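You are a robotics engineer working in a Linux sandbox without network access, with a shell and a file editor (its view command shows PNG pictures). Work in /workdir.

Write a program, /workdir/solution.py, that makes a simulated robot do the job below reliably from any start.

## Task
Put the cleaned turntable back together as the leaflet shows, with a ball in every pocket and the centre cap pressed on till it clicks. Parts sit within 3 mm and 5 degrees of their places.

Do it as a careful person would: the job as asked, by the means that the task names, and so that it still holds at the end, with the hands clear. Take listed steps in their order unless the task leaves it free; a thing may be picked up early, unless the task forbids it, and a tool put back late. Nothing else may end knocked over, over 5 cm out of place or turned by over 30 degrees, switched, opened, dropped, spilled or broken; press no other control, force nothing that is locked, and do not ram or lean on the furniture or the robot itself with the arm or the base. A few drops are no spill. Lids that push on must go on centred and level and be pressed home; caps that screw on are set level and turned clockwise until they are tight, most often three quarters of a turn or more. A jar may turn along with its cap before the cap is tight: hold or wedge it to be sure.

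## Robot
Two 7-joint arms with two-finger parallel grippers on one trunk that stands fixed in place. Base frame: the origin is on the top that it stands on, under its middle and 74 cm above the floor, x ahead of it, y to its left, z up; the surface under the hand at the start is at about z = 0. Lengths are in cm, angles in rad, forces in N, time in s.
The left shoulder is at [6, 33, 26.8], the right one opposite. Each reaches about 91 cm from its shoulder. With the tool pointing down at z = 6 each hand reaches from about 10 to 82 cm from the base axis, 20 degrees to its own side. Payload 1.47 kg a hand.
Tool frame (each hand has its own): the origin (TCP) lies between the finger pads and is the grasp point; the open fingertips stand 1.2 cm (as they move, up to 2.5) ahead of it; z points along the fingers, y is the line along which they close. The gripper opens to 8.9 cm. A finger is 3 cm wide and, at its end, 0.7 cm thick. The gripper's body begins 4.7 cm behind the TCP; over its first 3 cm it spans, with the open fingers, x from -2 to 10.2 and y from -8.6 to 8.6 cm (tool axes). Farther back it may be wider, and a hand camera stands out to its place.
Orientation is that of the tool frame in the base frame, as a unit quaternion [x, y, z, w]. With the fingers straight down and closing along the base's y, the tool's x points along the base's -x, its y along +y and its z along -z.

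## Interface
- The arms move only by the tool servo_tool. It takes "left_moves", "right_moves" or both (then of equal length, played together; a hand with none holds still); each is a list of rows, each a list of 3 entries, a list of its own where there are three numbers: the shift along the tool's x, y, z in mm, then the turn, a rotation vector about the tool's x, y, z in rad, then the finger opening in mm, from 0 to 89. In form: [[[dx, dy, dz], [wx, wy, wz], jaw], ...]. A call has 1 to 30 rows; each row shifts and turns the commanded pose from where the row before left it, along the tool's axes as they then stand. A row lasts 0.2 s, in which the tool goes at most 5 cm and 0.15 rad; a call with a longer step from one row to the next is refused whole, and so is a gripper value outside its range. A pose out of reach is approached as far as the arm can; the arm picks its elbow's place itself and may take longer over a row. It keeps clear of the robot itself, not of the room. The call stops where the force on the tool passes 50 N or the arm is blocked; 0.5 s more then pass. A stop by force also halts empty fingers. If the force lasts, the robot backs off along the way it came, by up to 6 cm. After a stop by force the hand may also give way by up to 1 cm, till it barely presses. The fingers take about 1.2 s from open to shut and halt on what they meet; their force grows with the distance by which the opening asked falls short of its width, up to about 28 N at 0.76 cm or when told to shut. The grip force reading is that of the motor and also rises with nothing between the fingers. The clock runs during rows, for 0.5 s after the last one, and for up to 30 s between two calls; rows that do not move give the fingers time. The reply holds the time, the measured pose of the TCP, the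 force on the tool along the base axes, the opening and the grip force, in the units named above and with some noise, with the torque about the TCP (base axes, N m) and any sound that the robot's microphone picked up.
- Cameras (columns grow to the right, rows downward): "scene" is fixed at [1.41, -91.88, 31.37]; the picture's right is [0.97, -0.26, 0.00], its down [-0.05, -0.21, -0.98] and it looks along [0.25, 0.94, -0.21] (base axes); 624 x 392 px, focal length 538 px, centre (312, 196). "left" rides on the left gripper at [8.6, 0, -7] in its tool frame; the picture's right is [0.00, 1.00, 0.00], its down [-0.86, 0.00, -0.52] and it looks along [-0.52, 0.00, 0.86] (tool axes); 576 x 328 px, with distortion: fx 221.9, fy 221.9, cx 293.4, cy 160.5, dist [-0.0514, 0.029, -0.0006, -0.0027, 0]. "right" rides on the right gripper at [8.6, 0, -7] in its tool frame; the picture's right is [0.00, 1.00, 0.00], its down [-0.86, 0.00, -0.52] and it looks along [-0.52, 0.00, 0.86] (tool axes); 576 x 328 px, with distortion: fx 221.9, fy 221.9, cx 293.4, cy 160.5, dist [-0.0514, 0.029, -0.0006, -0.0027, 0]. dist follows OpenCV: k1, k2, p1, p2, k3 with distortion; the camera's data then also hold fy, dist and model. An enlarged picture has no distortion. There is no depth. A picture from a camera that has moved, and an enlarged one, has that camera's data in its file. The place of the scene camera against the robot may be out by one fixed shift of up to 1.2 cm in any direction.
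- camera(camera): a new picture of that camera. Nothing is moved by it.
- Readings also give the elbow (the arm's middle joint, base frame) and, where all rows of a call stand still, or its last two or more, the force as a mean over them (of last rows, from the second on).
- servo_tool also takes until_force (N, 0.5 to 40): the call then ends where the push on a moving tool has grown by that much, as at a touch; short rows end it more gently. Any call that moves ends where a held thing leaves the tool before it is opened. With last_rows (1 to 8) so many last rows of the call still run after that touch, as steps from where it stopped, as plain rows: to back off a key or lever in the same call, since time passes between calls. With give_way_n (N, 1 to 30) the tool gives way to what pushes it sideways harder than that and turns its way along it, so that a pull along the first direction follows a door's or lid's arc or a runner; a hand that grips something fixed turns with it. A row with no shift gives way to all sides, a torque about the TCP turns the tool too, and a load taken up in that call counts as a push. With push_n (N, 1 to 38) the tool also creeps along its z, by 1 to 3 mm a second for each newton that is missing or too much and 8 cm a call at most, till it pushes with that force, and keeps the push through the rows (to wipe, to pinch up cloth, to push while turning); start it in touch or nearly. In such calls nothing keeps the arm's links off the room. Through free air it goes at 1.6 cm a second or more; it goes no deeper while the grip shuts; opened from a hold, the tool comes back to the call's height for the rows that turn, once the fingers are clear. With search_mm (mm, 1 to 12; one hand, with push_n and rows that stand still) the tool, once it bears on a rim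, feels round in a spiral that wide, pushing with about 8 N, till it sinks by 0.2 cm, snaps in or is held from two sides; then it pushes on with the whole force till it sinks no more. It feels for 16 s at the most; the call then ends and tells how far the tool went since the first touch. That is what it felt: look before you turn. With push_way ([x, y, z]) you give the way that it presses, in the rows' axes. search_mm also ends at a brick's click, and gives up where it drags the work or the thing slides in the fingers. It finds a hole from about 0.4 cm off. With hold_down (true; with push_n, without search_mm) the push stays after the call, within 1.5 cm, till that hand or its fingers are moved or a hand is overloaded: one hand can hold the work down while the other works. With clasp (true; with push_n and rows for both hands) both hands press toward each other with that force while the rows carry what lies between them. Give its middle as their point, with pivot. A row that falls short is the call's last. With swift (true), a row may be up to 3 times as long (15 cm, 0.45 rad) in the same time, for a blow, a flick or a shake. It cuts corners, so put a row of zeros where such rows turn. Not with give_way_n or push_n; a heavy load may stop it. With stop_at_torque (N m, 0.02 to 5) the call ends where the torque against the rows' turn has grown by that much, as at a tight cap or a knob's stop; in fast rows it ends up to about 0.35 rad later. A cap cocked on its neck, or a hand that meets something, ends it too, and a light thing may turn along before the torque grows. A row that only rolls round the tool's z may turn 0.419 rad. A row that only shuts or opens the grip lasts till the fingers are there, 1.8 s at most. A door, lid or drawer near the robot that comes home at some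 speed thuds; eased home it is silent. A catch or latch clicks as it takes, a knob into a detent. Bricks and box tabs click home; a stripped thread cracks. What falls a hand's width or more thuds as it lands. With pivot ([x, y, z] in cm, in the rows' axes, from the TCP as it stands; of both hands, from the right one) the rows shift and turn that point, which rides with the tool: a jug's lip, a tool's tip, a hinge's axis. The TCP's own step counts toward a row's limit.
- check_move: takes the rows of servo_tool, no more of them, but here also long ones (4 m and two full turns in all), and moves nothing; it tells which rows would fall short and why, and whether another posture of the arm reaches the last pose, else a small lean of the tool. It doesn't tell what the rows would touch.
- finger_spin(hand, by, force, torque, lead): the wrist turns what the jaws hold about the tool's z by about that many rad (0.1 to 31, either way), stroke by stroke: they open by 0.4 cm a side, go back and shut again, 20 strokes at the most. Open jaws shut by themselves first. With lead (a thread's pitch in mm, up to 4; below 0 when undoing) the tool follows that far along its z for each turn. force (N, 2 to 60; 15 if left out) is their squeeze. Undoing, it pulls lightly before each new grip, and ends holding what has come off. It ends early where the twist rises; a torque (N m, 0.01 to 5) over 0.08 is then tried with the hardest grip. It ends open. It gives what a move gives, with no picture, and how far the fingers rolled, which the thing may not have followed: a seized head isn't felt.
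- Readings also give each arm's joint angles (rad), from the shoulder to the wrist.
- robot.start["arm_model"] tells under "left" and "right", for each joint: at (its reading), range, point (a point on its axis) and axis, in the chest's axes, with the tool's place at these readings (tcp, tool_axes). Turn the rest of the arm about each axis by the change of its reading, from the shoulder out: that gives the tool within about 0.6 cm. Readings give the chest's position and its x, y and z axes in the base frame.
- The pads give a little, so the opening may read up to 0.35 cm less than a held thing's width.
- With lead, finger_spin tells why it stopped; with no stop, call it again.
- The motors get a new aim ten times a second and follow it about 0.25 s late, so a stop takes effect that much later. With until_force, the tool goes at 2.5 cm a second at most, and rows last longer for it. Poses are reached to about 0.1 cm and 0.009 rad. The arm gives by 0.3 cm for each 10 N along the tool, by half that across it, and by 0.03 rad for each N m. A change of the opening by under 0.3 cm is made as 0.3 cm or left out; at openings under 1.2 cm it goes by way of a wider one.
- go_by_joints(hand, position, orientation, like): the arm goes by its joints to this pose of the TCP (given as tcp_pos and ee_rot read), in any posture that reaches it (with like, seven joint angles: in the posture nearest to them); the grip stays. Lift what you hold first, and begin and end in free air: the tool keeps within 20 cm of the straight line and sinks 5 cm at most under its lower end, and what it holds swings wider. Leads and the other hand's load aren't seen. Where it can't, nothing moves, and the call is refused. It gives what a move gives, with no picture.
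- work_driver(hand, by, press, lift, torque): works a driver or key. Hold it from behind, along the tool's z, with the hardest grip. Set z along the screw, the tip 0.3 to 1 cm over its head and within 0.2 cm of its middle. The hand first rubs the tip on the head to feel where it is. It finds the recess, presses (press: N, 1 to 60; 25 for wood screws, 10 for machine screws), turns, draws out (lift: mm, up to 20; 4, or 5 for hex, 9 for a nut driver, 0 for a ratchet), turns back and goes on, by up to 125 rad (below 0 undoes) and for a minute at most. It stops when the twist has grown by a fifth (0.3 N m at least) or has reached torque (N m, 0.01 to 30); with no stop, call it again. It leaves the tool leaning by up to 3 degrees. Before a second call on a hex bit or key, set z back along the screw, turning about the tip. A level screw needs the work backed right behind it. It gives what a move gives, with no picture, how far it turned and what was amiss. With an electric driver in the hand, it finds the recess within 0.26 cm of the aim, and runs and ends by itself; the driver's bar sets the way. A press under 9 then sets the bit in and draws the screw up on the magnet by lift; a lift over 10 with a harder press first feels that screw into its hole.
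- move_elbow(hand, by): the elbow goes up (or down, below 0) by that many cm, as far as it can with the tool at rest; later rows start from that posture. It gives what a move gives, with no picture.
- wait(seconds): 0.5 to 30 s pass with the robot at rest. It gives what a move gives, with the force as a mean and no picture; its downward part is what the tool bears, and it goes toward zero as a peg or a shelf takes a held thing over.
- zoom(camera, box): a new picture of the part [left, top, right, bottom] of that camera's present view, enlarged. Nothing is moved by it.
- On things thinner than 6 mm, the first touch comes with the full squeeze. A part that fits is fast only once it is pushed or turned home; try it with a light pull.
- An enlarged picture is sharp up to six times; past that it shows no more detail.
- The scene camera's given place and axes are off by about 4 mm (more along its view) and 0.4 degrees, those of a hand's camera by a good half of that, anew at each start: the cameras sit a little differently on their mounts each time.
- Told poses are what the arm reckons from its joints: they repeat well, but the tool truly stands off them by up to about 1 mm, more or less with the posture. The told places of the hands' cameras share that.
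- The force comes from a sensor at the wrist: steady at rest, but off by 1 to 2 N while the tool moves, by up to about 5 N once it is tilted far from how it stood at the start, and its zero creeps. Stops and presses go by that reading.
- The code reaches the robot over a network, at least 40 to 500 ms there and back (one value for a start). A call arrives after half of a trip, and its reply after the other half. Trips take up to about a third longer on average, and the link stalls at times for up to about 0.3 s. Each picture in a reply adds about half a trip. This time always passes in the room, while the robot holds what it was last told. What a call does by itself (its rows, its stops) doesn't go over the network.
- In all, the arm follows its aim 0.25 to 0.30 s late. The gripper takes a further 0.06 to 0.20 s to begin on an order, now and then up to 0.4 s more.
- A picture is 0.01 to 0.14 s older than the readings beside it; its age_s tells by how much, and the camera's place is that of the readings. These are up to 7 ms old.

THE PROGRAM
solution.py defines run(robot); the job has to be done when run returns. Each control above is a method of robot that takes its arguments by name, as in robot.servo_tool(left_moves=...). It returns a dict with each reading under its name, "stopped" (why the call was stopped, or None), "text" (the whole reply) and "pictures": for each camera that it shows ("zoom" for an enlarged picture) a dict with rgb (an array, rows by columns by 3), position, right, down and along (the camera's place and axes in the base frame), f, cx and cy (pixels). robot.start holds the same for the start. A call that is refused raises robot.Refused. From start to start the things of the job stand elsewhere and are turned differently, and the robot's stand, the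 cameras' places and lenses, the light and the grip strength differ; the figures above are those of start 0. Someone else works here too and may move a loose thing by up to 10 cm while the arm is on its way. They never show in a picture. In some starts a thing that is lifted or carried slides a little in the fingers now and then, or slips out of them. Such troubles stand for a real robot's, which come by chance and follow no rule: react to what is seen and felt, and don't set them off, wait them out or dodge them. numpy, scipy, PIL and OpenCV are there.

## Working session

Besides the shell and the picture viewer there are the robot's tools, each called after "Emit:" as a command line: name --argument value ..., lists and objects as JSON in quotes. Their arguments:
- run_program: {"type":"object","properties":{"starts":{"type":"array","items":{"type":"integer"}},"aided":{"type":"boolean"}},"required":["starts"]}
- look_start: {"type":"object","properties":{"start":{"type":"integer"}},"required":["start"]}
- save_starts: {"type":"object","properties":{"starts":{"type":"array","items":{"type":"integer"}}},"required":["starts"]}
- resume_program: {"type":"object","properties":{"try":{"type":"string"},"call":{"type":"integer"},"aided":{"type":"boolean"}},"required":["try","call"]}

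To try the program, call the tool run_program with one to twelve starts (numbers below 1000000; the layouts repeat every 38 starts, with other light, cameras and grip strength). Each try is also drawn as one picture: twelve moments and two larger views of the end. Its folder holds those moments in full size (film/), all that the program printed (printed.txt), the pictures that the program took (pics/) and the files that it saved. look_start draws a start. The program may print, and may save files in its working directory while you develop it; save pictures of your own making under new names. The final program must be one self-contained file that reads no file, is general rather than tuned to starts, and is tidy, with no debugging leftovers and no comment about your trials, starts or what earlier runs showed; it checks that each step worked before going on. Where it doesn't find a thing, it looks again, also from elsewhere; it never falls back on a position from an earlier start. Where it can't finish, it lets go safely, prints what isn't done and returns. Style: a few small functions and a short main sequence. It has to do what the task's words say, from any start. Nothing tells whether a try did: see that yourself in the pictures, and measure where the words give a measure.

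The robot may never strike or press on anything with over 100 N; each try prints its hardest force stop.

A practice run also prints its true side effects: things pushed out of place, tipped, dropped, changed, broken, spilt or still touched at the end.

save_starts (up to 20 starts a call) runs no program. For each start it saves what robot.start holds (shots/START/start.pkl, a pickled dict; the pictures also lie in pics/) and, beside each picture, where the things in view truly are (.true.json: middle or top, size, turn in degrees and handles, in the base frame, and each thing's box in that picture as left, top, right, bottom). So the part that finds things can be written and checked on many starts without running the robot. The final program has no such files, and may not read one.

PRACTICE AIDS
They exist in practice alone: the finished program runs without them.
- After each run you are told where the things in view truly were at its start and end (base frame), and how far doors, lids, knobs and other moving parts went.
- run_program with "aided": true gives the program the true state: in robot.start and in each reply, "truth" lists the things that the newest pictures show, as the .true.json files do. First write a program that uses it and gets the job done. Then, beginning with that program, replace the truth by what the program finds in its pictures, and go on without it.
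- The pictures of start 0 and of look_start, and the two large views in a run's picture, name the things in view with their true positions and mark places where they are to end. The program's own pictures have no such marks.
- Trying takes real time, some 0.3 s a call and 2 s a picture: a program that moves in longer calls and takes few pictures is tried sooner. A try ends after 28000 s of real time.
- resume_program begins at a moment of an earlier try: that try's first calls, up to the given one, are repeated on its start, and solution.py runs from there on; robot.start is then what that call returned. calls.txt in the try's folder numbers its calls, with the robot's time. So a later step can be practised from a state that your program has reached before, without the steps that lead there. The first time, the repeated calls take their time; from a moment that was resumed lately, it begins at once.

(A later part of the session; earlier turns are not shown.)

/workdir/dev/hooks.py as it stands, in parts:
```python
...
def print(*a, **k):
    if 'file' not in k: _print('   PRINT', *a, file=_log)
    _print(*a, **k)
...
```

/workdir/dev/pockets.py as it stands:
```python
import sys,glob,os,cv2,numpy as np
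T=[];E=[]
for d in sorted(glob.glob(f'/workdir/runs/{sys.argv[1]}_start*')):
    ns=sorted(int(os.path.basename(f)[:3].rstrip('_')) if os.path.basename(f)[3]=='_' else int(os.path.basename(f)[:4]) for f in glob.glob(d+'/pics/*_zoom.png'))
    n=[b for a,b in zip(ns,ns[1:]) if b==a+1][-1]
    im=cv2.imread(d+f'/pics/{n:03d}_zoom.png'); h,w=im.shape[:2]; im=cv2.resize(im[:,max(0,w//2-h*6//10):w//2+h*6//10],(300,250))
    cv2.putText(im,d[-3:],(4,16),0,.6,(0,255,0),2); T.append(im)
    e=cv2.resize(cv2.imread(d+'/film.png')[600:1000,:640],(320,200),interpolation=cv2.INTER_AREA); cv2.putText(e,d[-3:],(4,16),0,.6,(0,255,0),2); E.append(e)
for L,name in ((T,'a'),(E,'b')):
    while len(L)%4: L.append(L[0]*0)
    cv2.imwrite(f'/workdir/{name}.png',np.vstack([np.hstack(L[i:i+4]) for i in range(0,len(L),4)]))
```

View /workdir/a.png

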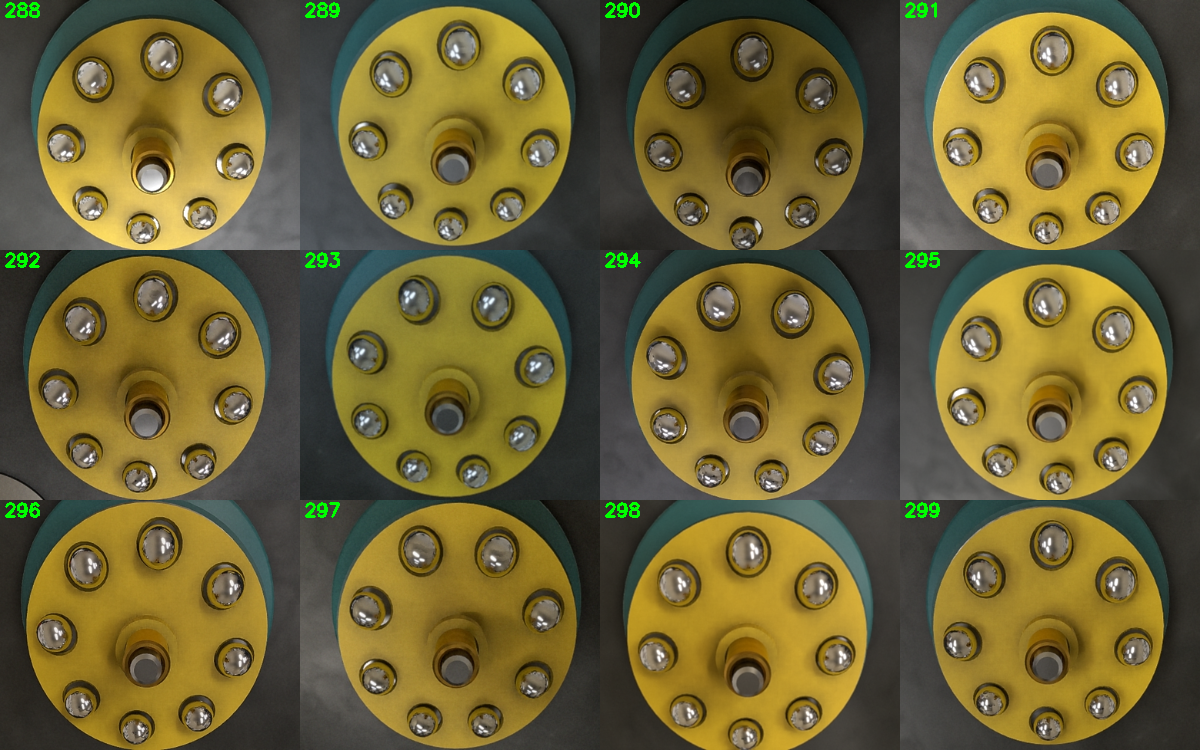

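View /workdir/b.png

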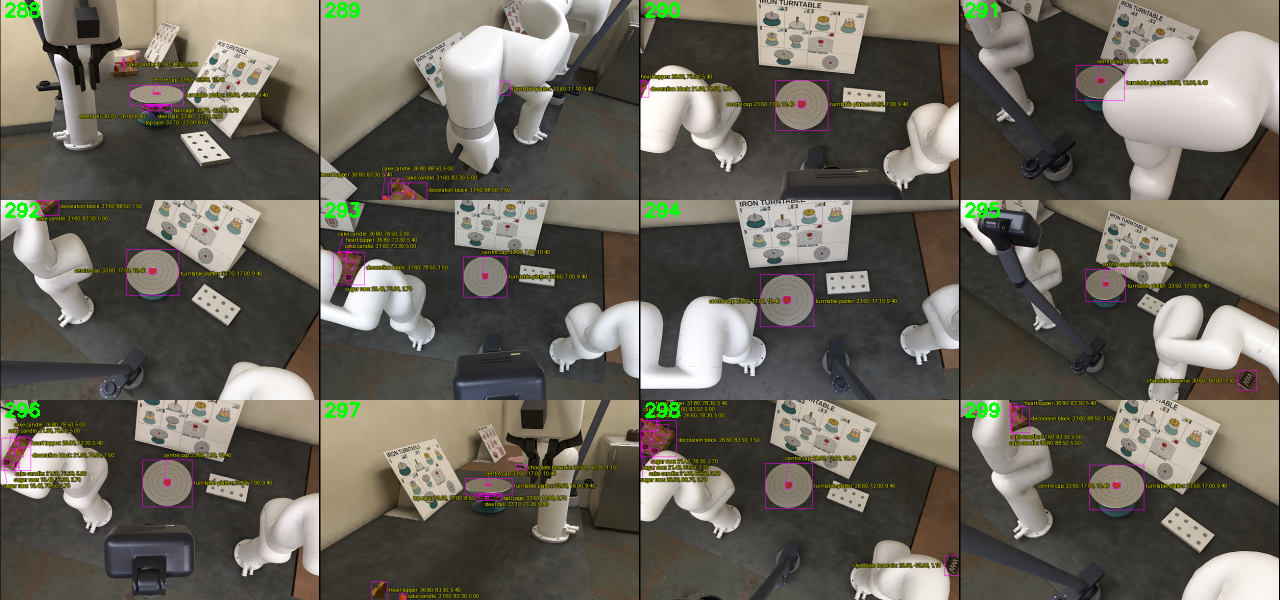

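Emit:
run_program --starts '[300,301,302,303,304,305,306,307,308,309,310,311]'

```text
start 300: the program ran to its end; ended at 770 s after 426 calls; force stops 0; side effects: none; picture: runs/051_start300/film.png
truly, at the start (base frame, cm): brass bush middle [30.7, 31.1, 1.9], turned -49.0 degrees; ball cage middle [25.8, -2.2, 0.7], turned 130.0 degrees; steel ball middle [45.0, 22.8, 0.8], turned -105.0 degrees; steel ball middle [22.6, 18.8, 0.8], turned 179.0 degrees; steel ball middle [50.3, 10.7, 0.8], turned -29.0 degrees; steel ball middle [17.6, -15.7, 0.8], turned 140.0 degrees; steel ball middle [61.2, -10.1, 0.8], turned 13.0 degrees; steel ball middle [51.0, 21.1, 0.8], turned -88.0 degrees; steel ball middle [47.1, 6.5, 0.8], turned 86.0 degrees; steel ball middle [36.1, -21.4, 0.8], turned -134.0 degrees; top race middle [44.4, 33.8, 0.9], turned -78.0 degrees; turntable platter middle [21.9, 54.0, 1.5], turned -110.0 degrees; centre cap middle [12.6, 16.0, 0.6], turned 23.0 degrees; ball holder middle [42.1, -8.5, 0.7], turned -90.0 degrees; turntable foot middle [33.6, 17.0, 5.3], turned -90.0 degrees; leaflet middle [63.5, 17.0, 13.3], turned -90.0 degrees
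truly, at the end (base frame, cm): brass bush middle [33.6, 17.0, 7.9], turned -75.0 degrees; ball cage middle [33.7, 17.0, 6.8], turned 160.0 degrees; steel ball middle [37.5, 18.8, 6.8], turned -96.0 degrees; steel ball middle [29.7, 18.5, 6.8], turned -171.0 degrees; steel ball middle [37.7, 15.5, 6.8], turned 114.0 degrees; steel ball middle [35.2, 21.0, 6.8], turned -40.0 degrees; steel ball middle [35.4, 13.2, 6.8], turned 140.0 degrees; top race middle [33.7, 17.0, 8.5], turned -110.0 degrees; turntable platter middle [33.6, 17.0, 9.4], turned -81.0 degrees; centre cap middle [33.6, 17.0, 10.4], turned -1.0 degrees; sugar rose middle [26.4, 83.3, 2.7], turned -90.0 degrees; cake candle middle [31.6, 83.3, 5.0], turned -90.0 degrees; sugar rose middle [26.4, 88.5, 2.7], turned -90.0 degrees; cake candle middle [31.6, 88.5, 5.0], turned -90.0 degrees; heart topper middle [36.8, 83.3, 5.4], turned -90.0 degrees; decoration block middle [31.6, 88.5, 1.5], turned -90.0 degrees
The turntable is together, and its cap has clicked.

start 301: the program ran to its end; ended at 648 s after 386 calls; force stops 0; side effects: none; picture: runs/051_start301/film.png
truly, at the start (base frame, cm): brass bush middle [43.9, 6.2, 1.9], turned 116.0 degrees; ball cage middle [28.1, -25.8, 0.7], turned 164.0 degrees; steel ball middle [17.7, -2.3, 0.8], turned 4.0 degrees; steel ball middle [57.6, -23.7, 0.8], turned 11.0 degrees; steel ball middle [34.3, -9.2, 0.8], turned 159.0 degrees; steel ball middle [42.1, -10.1, 0.8], turned -72.0 degrees; steel ball middle [48.2, 1.9, 0.8], turned 126.0 degrees; steel ball middle [54.1, -25.6, 0.8], turned -10.0 degrees; steel ball middle [47.6, -4.2, 0.8], turned -98.0 degrees; steel ball middle [37.0, -41.0, 0.8], turned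 -130.0 degrees; top race middle [43.3, 19.6, 0.9], turned -90.0 degrees; turntable platter middle [27.5, 41.2, 1.5], turned -133.0 degrees; centre cap middle [20.1, 17.8, 0.6], turned -32.0 degrees; turntable foot middle [33.6, 2.0, 5.3], turned -90.0 degrees; leaflet middle [62.4, 1.0, 13.3], turned -93.0 degrees; ball holder middle [42.1, -23.5, 0.7], turned -90.0 degrees
truly, at the end (base frame, cm): brass bush middle [33.6, 2.1, 7.9], turned 101.0 degrees; steel ball middle [37.6, 3.4, 6.8], turned -33.0 degrees; top race middle [33.6, 2.1, 8.5], turned -121.0 degrees; turntable platter middle [33.6, 2.0, 9.4], turned -103.0 degrees; centre cap middle [33.6, 2.0, 10.4], turned -64.0 degrees; sugar rose middle [26.4, 73.5, 2.7], turned -90.0 degrees; sugar rose middle [26.4, 68.3, 2.7], turned -90.0 degrees; cake candle middle [31.6, 73.5, 5.0], turned -90.0 degrees; cake candle middle [31.6, 68.3, 5.0], turned -90.0 degrees; heart topper middle [36.8, 68.3, 5.4], turned -90.0 degrees; chocolate brownie middle [30.6, -75.0, 1.1], turned -96.0 degrees; decoration block middle [31.6, 73.5, 1.5], turned -90.0 degrees; cake candle middle [36.8, 73.5, 5.0], turned -90.0 degrees; cake candle middle [36.8, 78.7, 5.0], turned -90.0 degrees
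The turntable is together, and its cap has clicked.

start 302: the program ran to its end; ended at 845 s after 421 calls; force stops 0; side effects: none; picture: runs/051_start302/film.png
truly, at the start (base frame, cm): brass bush middle [49.7, 12.3, 1.9], turned 137.0 degrees; ball cage middle [18.6, -9.1, 0.7], turned 49.0 degrees; steel ball middle [43.5, 5.7, 0.8], turned 68.0 degrees; steel ball middle [14.3, 17.2, 0.8], turned -165.0 degrees; steel ball middle [26.9, 3.6, 0.8], turned 57.0 degrees; steel ball middle [33.7, 5.3, 0.8], turned 29.0 degrees; steel ball middle [36.5, -24.5, 0.8], turned -159.0 degrees; steel ball middle [43.8, 14.6, 0.8], turned 4.0 degrees; steel ball middle [39.7, 3.9, 0.8], turned -177.0 degrees; steel ball middle [47.0, -19.9, 0.8], turned 136.0 degrees; top race middle [45.3, 34.4, 0.9], turned -83.0 degrees; turntable platter middle [28.7, 55.7, 1.5], turned 150.0 degrees; centre cap middle [28.3, 35.6, 0.6], turned -35.0 degrees; ball holder middle [42.1, -8.5, 0.7], turned -90.0 degrees; turntable foot middle [33.6, 17.0, 5.3], turned -90.0 degrees; leaflet middle [63.1, 18.4, 13.3], turned -91.0 degrees
truly, at the end (base frame, cm): brass bush middle [33.6, 17.0, 7.9], turned -173.0 degrees; steel ball middle [36.6, 13.9, 6.8], turned 101.0 degrees; steel ball middle [33.9, 21.1, 6.8], turned -59.0 degrees; steel ball middle [36.8, 19.7, 6.8], turned 82.0 degrees; steel ball middle [30.7, 20.1, 6.8], turned 73.0 degrees; steel ball middle [37.8, 16.8, 6.8], turned 11.0 degrees; steel ball middle [33.6, 12.7, 6.8], turned -155.0 degrees; top race middle [33.7, 17.0, 8.5], turned -122.0 degrees; turntable platter middle [33.6, 17.0, 9.4], turned 58.0 degrees; centre cap middle [33.6, 17.0, 10.4], turned -88.0 degrees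; sugar rose middle [26.4, 83.3, 2.7], turned -90.0 degrees; cake candle middle [31.6, 83.3, 5.0], turned -90.0 degrees; sugar rose middle [26.4, 88.5, 2.7], turned -90.0 degrees; cake candle middle [31.6, 88.5, 5.0], turned -90.0 degrees; heart topper middle [36.8, 83.3, 5.4], turned -90.0 degrees; decoration block middle [31.6, 88.5, 1.5], turned -90.0 degrees
The turntable is together, and its cap has clicked.

start 303: the program ran to its end; ended at 755 s after 425 calls; force stops 0; side effects: none; picture: runs/051_start303/film.png
truly, at the start (base frame, cm): brass bush middle [18.1, -18.2, 1.9], turned -70.0 degrees; ball cage middle [18.8, -48.3, 0.7], turned 98.0 degrees; steel ball middle [48.6, -52.3, 0.8], turned -71.0 degrees; steel ball middle [48.1, -39.6, 0.8], turned -120.0 degrees; steel ball middle [50.7, -58.6, 0.8], turned -123.0 degrees; steel ball middle [47.1, -66.8, 0.8], turned 176.0 degrees; steel ball middle [13.4, -21.9, 0.8], turned 54.0 degrees; steel ball middle [20.4, -31.1, 0.8], turned -9.0 degrees; steel ball middle [54.2, -47.7, 0.8], turned 172.0 degrees; steel ball middle [33.4, -61.8, 0.8], turned -123.0 degrees; top race middle [44.0, -3.2, 0.9], turned -103.0 degrees; turntable platter middle [22.1, 4.8, 1.5], turned 35.0 degrees; centre cap middle [44.5, -21.5, 0.6], turned 161.0 degrees; ball holder middle [39.6, -46.4, 0.7], turned -83.0 degrees; turntable foot middle [33.6, -23.0, 5.3], turned -90.0 degrees; leaflet middle [63.5, -23.0, 13.3], turned -90.0 degrees
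truly, at the end (base frame, cm): ball cage middle [33.7, -23.0, 6.7], turned 167.0 degrees; steel ball middle [32.8, -27.1, 6.8], turned 20.0 degrees; steel ball middle [35.9, -26.5, 6.8], turned -18.0 degrees; steel ball middle [30.2, -25.3, 6.8], turned -14.0 degrees; top race middle [33.7, -23.0, 8.5], turned -119.0 degrees; turntable platter middle [33.7, -23.0, 9.4], turned 64.0 degrees; centre cap middle [33.6, -23.0, 10.5], turned 167.0 degrees; sugar rose middle [31.6, 53.7, 2.7], turned -90.0 degrees; sugar rose middle [26.4, 48.5, 2.7], turned -90.0 degrees; cake candle middle [31.6, 48.5, 5.0], turned -90.0 degrees; cake candle middle [36.8, 53.7, 5.0], turned -90.0 degrees
Once more, as the centre cap has slipped.
The turntable is together, and its cap has clicked.

start 304: the program ran to its end; ended at 784 s after 422 calls; force stops 0; side effects: none; picture: runs/051_start304/film.png
truly, at the start (base frame, cm): ball cage middle [25.7, -36.4, 0.7], turned 119.0 degrees; steel ball middle [36.5, -23.6, 0.8], turned -98.0 degrees; steel ball middle [50.2, -31.0, 0.8], turned -175.0 degrees; steel ball middle [45.8, -20.2, 0.8], turned 18.0 degrees; steel ball middle [49.2, -6.8, 0.8], turned 15.0 degrees; steel ball middle [49.1, -25.2, 0.8], turned 95.0 degrees; steel ball middle [32.8, -25.4, 0.8], turned -85.0 degrees; steel ball middle [48.7, -16.3, 0.8], turned -133.0 degrees; steel ball middle [20.5, -9.4, 0.8], turned 110.0 degrees; top race middle [43.7, 5.3, 0.9], turned -107.0 degrees; turntable platter middle [22.9, 10.5, 1.5], turned 14.0 degrees; centre cap middle [19.0, -19.9, 0.6], turned 165.0 degrees; turntable foot middle [33.6, -13.0, 5.3], turned -90.0 degrees; leaflet middle [63.5, -13.0, 13.3], turned -90.0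 degrees; ball holder middle [42.1, -38.5, 0.7], turned -90.0 degrees
truly, at the end (base frame, cm): ball cage middle [33.7, -13.0, 6.7], turned 165.0 degrees; top race middle [33.7, -13.0, 8.5], turned -118.0 degrees; turntable platter middle [33.6, -13.1, 9.4], turned 14.0 degrees; centre cap middle [33.6, -13.0, 10.4], turned 170.0 degrees; sugar rose middle [26.4, 58.5, 2.7], turned -90.0 degrees; sugar rose middle [31.6, 63.7, 2.7], turned -90.0 degrees; cake candle middle [31.6, 58.5, 5.0], turned -90.0 degrees; sugar rose middle [26.4, 53.3, 2.7], turned -90.0 degrees; cake candle middle [36.8, 63.7, 5.0], turned -90.0 degrees; cake candle middle [31.6, 53.3, 5.0], turned -90.0 degrees; decoration block middle [31.6, 58.5, 1.5], turned -90.0 degrees; cake candle middle [36.8, 58.5, 5.0], turned -90.0 degrees; heart topper middle [36.8, 53.3, 5.4], turned -90.0 degrees
Once more, as the cap has to be laid where a level hand can take it first.
The turntable is together, and its cap has clicked.

start 305: the program ran to its end; ended at 666 s after 379 calls; force stops 0; side effects: none; picture: runs/051_start305/film.png
truly, at the start (base frame, cm): brass bush middle [35.7, 17.7, 1.9], turned 47.0 degrees; ball cage middle [24.5, -34.1, 0.7], turned 145.0 degrees; steel ball middle [51.5, -27.0, 0.8], turned -44.0 degrees; steel ball middle [40.2, 8.2, 0.8], turned 8.0 degrees; steel ball middle [22.9, -4.0, 0.8], turned 115.0 degrees; steel ball middle [17.1, -21.1, 0.8], turned 21.0 degrees; steel ball middle [50.5, -5.4, 0.8], turned -166.0 degrees; steel ball middle [22.7, -23.3, 0.8], turned 5.0 degrees; steel ball middle [42.7, -44.8, 0.8], turned -90.0 degrees; steel ball middle [48.4, -11.9, 0.8], turned -123.0 degrees; top race middle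 [23.1, 14.6, 0.9], turned -24.0 degrees; turntable platter middle [35.5, 35.3, 1.5], turned -6.0 degrees; centre cap middle [30.5, -18.1, 0.6], turned 58.0 degrees; ball holder middle [42.1, -28.5, 0.7], turned -90.0 degrees; turntable foot middle [33.6, -3.0, 5.3], turned -90.0 degrees; leaflet middle [63.5, -3.0, 13.3], turned -90.0 degrees
truly, at the end (base frame, cm): brass bush middle [33.6, -3.0, 7.9], turned 21.0 degrees; steel ball middle [35.7, 0.6, 6.8], turned 19.0 degrees; top race middle [33.7, -3.0, 8.5], turned -46.0 degrees; turntable platter middle [33.7, -3.0, 9.4], turned -5.0 degrees; centre cap middle [33.6, -3.0, 10.4], turned 133.0 degrees; sugar rose middle [26.4, 68.5, 2.7], turned -90.0 degrees; sugar rose middle [26.4, 63.3, 2.7], turned -90.0 degrees; cake candle middle [31.6, 68.5, 5.0], turned -90.0 degrees; sugar rose middle [31.6, 73.7, 2.7], turned -90.0 degrees; cake candle middle [31.6, 63.3, 5.0], turned -90.0 degrees; cake candle middle [36.8, 73.7, 5.0], turned -90.0 degrees; heart topper middle [36.8, 63.3, 5.4], turned -90.0 degrees; chocolate brownie middle [30.6, -80.0, 1.1], turned -96.0 degrees; decoration block middle [31.6, 68.5, 1.5], turned -90.0 degrees; cake candle middle [36.8, 68.5, 5.0], turned -90.0 degrees
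The turntable is together, and its cap has clicked.

start 306: the program ran to its end; ended at 941 s after 473 calls; force stops 0; side effects: none; picture: runs/051_start306/film.png
truly, at the start (base frame, cm): brass bush middle [40.1, 19.2, 1.9], turned -141.0 degrees; ball cage middle [19.6, -20.7, 0.7], turned 179.0 degrees; steel ball middle [52.8, -26.1, 0.8], turned -116.0 degrees; steel ball middle [41.5, 1.1, 0.8], turned -93.0 degrees; steel ball middle [59.3, -16.5, 0.8], turned 28.0 degrees; steel ball middle [41.5, -26.8, 0.8], turned 66.0 degrees; steel ball middle [10.8, 6.6, 0.8], turned -133.0 degrees; steel ball middle [38.8, 6.6, 0.8], turned 22.0 degrees; steel ball middle [45.8, -15.8, 0.8], turned 6.0 degrees; steel ball middle [58.3, -20.4, 0.8], turned 160.0 degrees; top race middle [37.0, 27.8, 0.9], turned -95.0 degrees; turntable platter middle [32.6, 49.4, 1.5], turned 16.0 degrees; centre cap middle [27.6, -9.4, 0.6], turned 85.0 degrees; ball holder middle [37.1, -13.5, 0.7], turned -90.0 degrees; turntable foot middle [28.6, 12.0, 5.3], turned -90.0 degrees; leaflet middle [57.4, 12.2, 13.3], turned -88.0 degrees
truly, at the end (base frame, cm): brass bush middle [28.6, 12.1, 7.9], turned -164.0 degrees; ball cage middle [28.7, 12.1, 6.7], turned -145.0 degrees; steel ball middle [32.1, 14.3, 6.8], turned -90.0 degrees; steel ball middle [32.7, 11.3, 6.8], turned 47.0 degrees; steel ball middle [29.3, 16.2, 6.8], turned -173.0 degrees; steel ball middle [25.3, 9.6, 6.8], turned 166.0 degrees; steel ball middle [26.2, 15.5, 6.8], turned -75.0 degrees; steel ball middle [31.1, 8.7, 6.8], turned 7.0 degrees; steel ball middle [28.0, 7.9, 6.8], turned 90.0 degrees; steel ball middle [24.6, 12.7, 6.8], turned -135.0 degrees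; top race middle [28.7, 12.0, 8.5], turned -134.0 degrees; turntable platter middle [28.6, 12.0, 9.4], turned -43.0 degrees; centre cap middle [28.6, 12.0, 10.4], turned 100.0 degrees; sugar rose middle [21.4, 78.3, 2.7], turned -90.0 degrees; cake candle middle [26.6, 78.3, 5.0], turned -90.0 degrees; sugar rose middle [21.4, 83.5, 2.7], turned -90.0 degrees
Once more, as the fingers did not close on the top race.
The turntable is together, and its cap has clicked.

start 307: the program ran to its end; ended at 827 s after 450 calls; force stops 0; side effects: none; picture: runs/051_start307/film.png
truly, at the start (base frame, cm): brass bush middle [50.5, -8.5, 1.9], turned 34.0 degrees; ball cage middle [22.5, -16.2, 0.7], turned 80.0 degrees; steel ball middle [35.2, -22.9, 0.8], turned -96.0 degrees; steel ball middle [32.4, -7.0, 0.8], turned 55.0 degrees; steel ball middle [33.4, 0.8, 0.8], turned -59.0 degrees; steel ball middle [43.4, 5.2, 0.8], turned 64.0 degrees; steel ball middle [49.7, 20.5, 0.8], turned -153.0 degrees; steel ball middle [41.7, -24.7, 0.8], turned -68.0 degrees; steel ball middle [21.5, 3.8, 0.8], turned -177.0 degrees; steel ball middle [57.1, -14.6, 0.8], turned 115.0 degrees; top race middle [45.2, 33.5, 0.9], turned -80.0 degrees; turntable platter middle [24.6, 44.7, 1.5], turned -180.0 degrees; centre cap middle [16.8, 21.4, 0.6], turned 78.0 degrees; ball holder middle [42.1, -8.5, 0.7], turned -90.0 degrees; turntable foot middle [33.6, 17.0, 5.3], turned -90.0 degrees; leaflet middle [63.5, 17.0, 13.3], turned -90.0 degrees
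truly, at the end (base frame, cm): brass bush middle [33.6, 17.0, 7.9], turned 63.0 degrees; top race middle [33.7, 17.0, 8.5], turned -117.0 degrees; turntable platter middle [33.6, 17.0, 9.4], turned -179.0 degrees; centre cap middle [33.6, 17.0, 10.4], turned 30.0 degrees; sugar rose middle [26.4, 83.3, 2.7], turned -90.0 degrees; cake candle middle [31.6, 83.3, 5.0], turned -90.0 degrees; sugar rose middle [26.4, 88.5, 2.7], turned -90.0 degrees; cake candle middle [31.6, 88.5, 5.0], turned -90.0 degrees; heart topper middle [36.8, 83.3, 5.4], turned -90.0 degrees; decoration block middle [31.6, 88.5, 1.5], turned -90.0 degrees; cake candle middle [36.8, 88.5, 5.0], turned -90.0 degrees; sugar rose middle [31.6, 93.7, 2.7], turned -90.0 degrees; chocolate brownie middle [30.6, -60.0, 1.1], turned -96.0 degrees; cake candle middle [36.8, 93.7, 5.0], turned -90.0 degrees
Once more, as the cap has to be laid where a level hand can take it first.
The turntable is together, and its cap has clicked.

start 308: the program ran to its end; ended at 771 s after 432 calls; force stops 0; side effects: none; picture: runs/051_start308/film.png
truly, at the start (base frame, cm): brass bush middle [35.4, 6.7, 1.9], turned -75.0 degrees; ball cage middle [16.3, -0.6, 0.7], turned -78.0 degrees; steel ball middle [46.6, -23.1, 0.8], turned 115.0 degrees; steel ball middle [57.3, -10.3, 0.8], turned -163.0 degrees; steel ball middle [46.8, 7.3, 0.8], turned -122.0 degrees; steel ball middle [50.7, -9.1, 0.8], turned 119.0 degrees; steel ball middle [52.9, -15.2, 0.8], turned 136.0 degrees; steel ball middle [20.2, 12.8, 0.8], turned -66.0 degrees; top race middle [44.6, 31.5, 0.9], turned -90.0 degrees; turntable platter middle [23.3, 53.3, 1.5], turned 123.0 degrees; centre cap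 middle [51.2, 42.9, 0.6], turned 123.0 degrees; turntable foot middle [33.6, 17.0, 5.3], turned -90.0 degrees; leaflet middle [63.5, 17.0, 13.3], turned -90.0 degrees; ball holder middle [42.1, -8.5, 0.7], turned -90.0 degrees
truly, at the end (base frame, cm): brass bush middle [33.6, 17.0, 7.9], turned -61.0 degrees; ball cage middle [33.6, 17.0, 6.7], turned -36.0 degrees; steel ball middle [37.0, 14.5, 6.8], turned -9.0 degrees; steel ball middle [33.0, 21.2, 6.8], turned -131.0 degrees; top race middle [33.6, 17.0, 8.5], turned -119.0 degrees; turntable platter middle [33.5, 17.0, 9.4], turned 35.0 degrees; centre cap middle [33.6, 17.0, 10.4], turned 19.0 degrees; sugar rose middle [26.4, 83.3, 2.7], turned -90.0 degrees; cake candle middle [31.6, 83.3, 5.0], turned -90.0 degrees; sugar rose middle [26.4, 88.5, 2.7], turned -90.0 degrees; cake candle middle [31.6, 88.5, 5.0], turned -90.0 degrees; heart topper middle [36.8, 83.3, 5.4], turned -90.0 degrees; decoration block middle [31.6, 88.5, 1.5], turned -90.0 degrees; cake candle middle [36.8, 88.5, 5.0], turned -90.0 degrees; chocolate brownie middle [30.6, -60.0, 1.1], turned -96.0 degrees
The turntable is together, and its cap has clicked.

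start 309: the program ran to its end; ended at 880 s after 399 calls; force stops 0; side effects: none; picture: runs/051_start309/film.png
truly, at the start (base frame, cm): brass bush middle [16.2, 6.0, 1.9], turned -97.0 degrees; ball cage middle [25.1, -26.5, 0.7], turned 175.0 degrees; steel ball middle [18.8, 10.6, 0.8], turned 72.0 degrees; steel ball middle [24.6, -13.2, 0.8], turned -159.0 degrees; steel ball middle [50.2, -29.7, 0.8], turned 63.0 degrees; steel ball middle [30.7, -14.1, 0.8], turned 87.0 degrees; steel ball middle [47.0, -7.3, 0.8], turned 62.0 degrees; steel ball middle [41.7, -31.1, 0.8], turned 110.0 degrees; steel ball middle [28.5, -4.8, 0.8], turned 144.0 degrees; steel ball middle [35.0, -6.2, 0.8], turned -68.0 degrees; top race middle [34.0, 22.2, 0.9], turned -92.0 degrees; turntable platter middle [30.0, 42.3, 1.5], turned 175.0 degrees; centre cap middle [24.4, -8.5, 0.6], turned 90.0 degrees; turntable foot middle [33.6, 7.0, 5.3], turned -90.0 degrees; ball holder middle [42.1, -18.5, 0.7], turned -90.0 degrees; leaflet middle [62.5, 10.1, 13.3], turned -91.0 degrees
truly, at the end (base frame, cm): brass bush middle [33.6, 7.0, 7.9], turned -70.0 degrees; steel ball middle [35.1, 10.9, 6.8], turned 24.0 degrees; top race middle [33.6, 7.0, 8.5], turned -114.0 degrees; turntable platter middle [33.6, 7.0, 9.4], turned -156.0 degrees; centre cap middle [33.6, 7.0, 10.4], turned 114.0 degrees; sugar rose middle [26.4, 73.3, 2.7], turned -90.0 degrees; sugar rose middle [26.4, 78.5, 2.7], turned -90.0 degrees; cake candle middle [31.6, 73.3, 5.0], turned -90.0 degrees; cake candle middle [31.6, 78.5, 5.0], turned -90.0 degrees; heart topper middle [36.8, 73.3, 5.4], turned -90.0 degrees; decoration block middle [31.6, 78.5, 1.5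], turned -90.0 degrees; chocolate brownie middle [30.6, -70.0, 1.1], turned -96.0 degrees; cake candle middle [36.8, 78.5, 5.0], turned -90.0 degrees
The turntable is together, and its cap has clicked.

start 310: the program ran to its end; ended at 785 s after 374 calls; force stops 0; side effects: none; picture: runs/051_start310/film.png
truly, at the start (base frame, cm): ball cage middle [23.5, -52.1, 0.7], turned 8.0 degrees; steel ball middle [39.6, -33.7, 0.8], turned 11.0 degrees; steel ball middle [33.6, -42.8, 0.8], turned -43.0 degrees; steel ball middle [29.2, -36.3, 0.8], turned 88.0 degrees; steel ball middle [53.2, -48.2, 0.8], turned -87.0 degrees; steel ball middle [49.6, -27.7, 0.8], turned 137.0 degrees; steel ball middle [46.6, -20.1, 0.8], turned 16.0 degrees; steel ball middle [53.3, -56.1, 0.8], turned -75.0 degrees; top race middle [44.6, -8.5, 0.9], turned -90.0 degrees; turntable platter middle [21.0, 6.8, 1.5], turned 38.0 degrees; centre cap middle [49.5, 2.8, 0.6], turned -143.0 degrees; ball holder middle [42.1, -48.5, 0.7], turned -90.0 degrees; turntable foot middle [33.6, -23.0, 5.3], turned -90.0 degrees; leaflet middle [62.6, -22.2, 13.3], turned -88.0 degrees
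truly, at the end (base frame, cm): ball cage middle [33.7, -23.0, 6.7], turned 70.0 degrees; top race middle [33.7, -23.1, 8.5], turned -103.0 degrees; turntable platter middle [33.7, -23.0, 9.4], turned 67.0 degrees; centre cap middle [33.6, -23.0, 10.4], turned 166.0 degrees; sugar rose middle [31.6, 53.7, 2.7], turned -90.0 degrees; sugar rose middle [26.4, 48.5, 2.7], turned -90.0 degrees; cake candle middle [31.6, 48.5, 5.0], turned -90.0 degrees
The turntable is together, and its cap has clicked.

start 311: the program ran to its end; ended at 738 s after 418 calls; force stops 0; side effects: none; picture: runs/051_start311/film.png
truly, at the start (base frame, cm): brass bush middle [50.6, -21.1, 1.9], turned -135.0 degrees; ball cage middle [18.7, -21.2, 0.7], turned -73.0 degrees; steel ball middle [18.8, 4.7, 0.8], turned 114.0 degrees; steel ball middle [47.5, 12.3, 0.8], turned 10.0 degrees; steel ball middle [45.5, 0.1, 0.8], turned 59.0 degrees; steel ball middle [41.1, -4.3, 0.8], turned 134.0 degrees; steel ball middle [35.8, -4.4, 0.8], turned -43.0 degrees; steel ball middle [50.3, 16.3, 0.8], turned 69.0 degrees; steel ball middle [47.5, -4.0, 0.8], turned 70.0 degrees; steel ball middle [47.6, 8.1, 0.8], turned -108.0 degrees; top race middle [40.4, 24.9, 0.9], turned -74.0 degrees; turntable platter middle [41.8, 50.3, 1.5], turned -142.0 degrees; centre cap middle [21.9, 18.3, 0.6], turned -46.0 degrees; ball holder middle [42.1, -18.5, 0.7], turned -90.0 degrees; turntable foot middle [33.6, 7.0, 5.3], turned -90.0 degrees; leaflet middle [63.1, 5.8, 13.3], turned -90.0 degrees
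truly, at the end (base frame, cm): steel ball middle [29.7, 8.2, 6.8], turned 131.0 degrees; steel ball middle [35.0, 11.1, 6.8], turned -13.0 degrees; steel ball middle [32.5, 3.1, 6.8], turned 6.0 degrees; steel ball middle [31.7, 10.8, 6.8], turned 176.0 degrees; steel ball middle [37.4, 9.1, 6.8], turned -140.0 degrees; top race middle [33.7, 7.0, 8.5], turned -106.0 degrees; turntable platter middle [33.6, 7.0, 9.4], turned 134.0 degrees; centre cap middle [33.6, 7.0, 10.4], turned -78.0 degrees; sugar rose middle [26.4, 73.3, 2.7], turned -90.0 degrees; sugar rose middle [26.4, 78.5, 2.7], turned -90.0 degrees; cake candle middle [31.6, 73.3, 5.0], turned -90.0 degrees; cake candle middle [31.6, 78.5, 5.0], turned -90.0 degrees; heart topper middle [36.8, 73.3, 5.4], turned -90.0 degrees; chocolate brownie middle [30.6, -70.0, 1.1], turned -96.0 degrees; decoration block middle [31.6, 78.5, 1.5], turned -90.0 degrees; cake candle middle [36.8, 78.5, 5.0], turned -90.0 degrees
The turntable is together, and its cap has clicked.
```

```bash
cd /workdir; python3 dev/pockets.py 051; grep -h -A3 "centre cap" /dev/null; python3 - <<'E'
import cv2,glob,numpy as np
f=sorted(glob.glob('/workdir/runs/051_start303/pics/*_zoom.png'))[-4:]
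T=[cv2.resize(cv2.imread(x),(320,200)) for x in f]; print([x[-12:] for x in f])
film=cv2.imread('/workdir/runs/051_start303/film.png')
cv2.imwrite('/workdir/t.png',np.vstack([np.hstack(T),film[400:]]))
E
```

```text
['419_zoom.png', '439_zoom.png', '447_zoom.png', '456_zoom.png']
```

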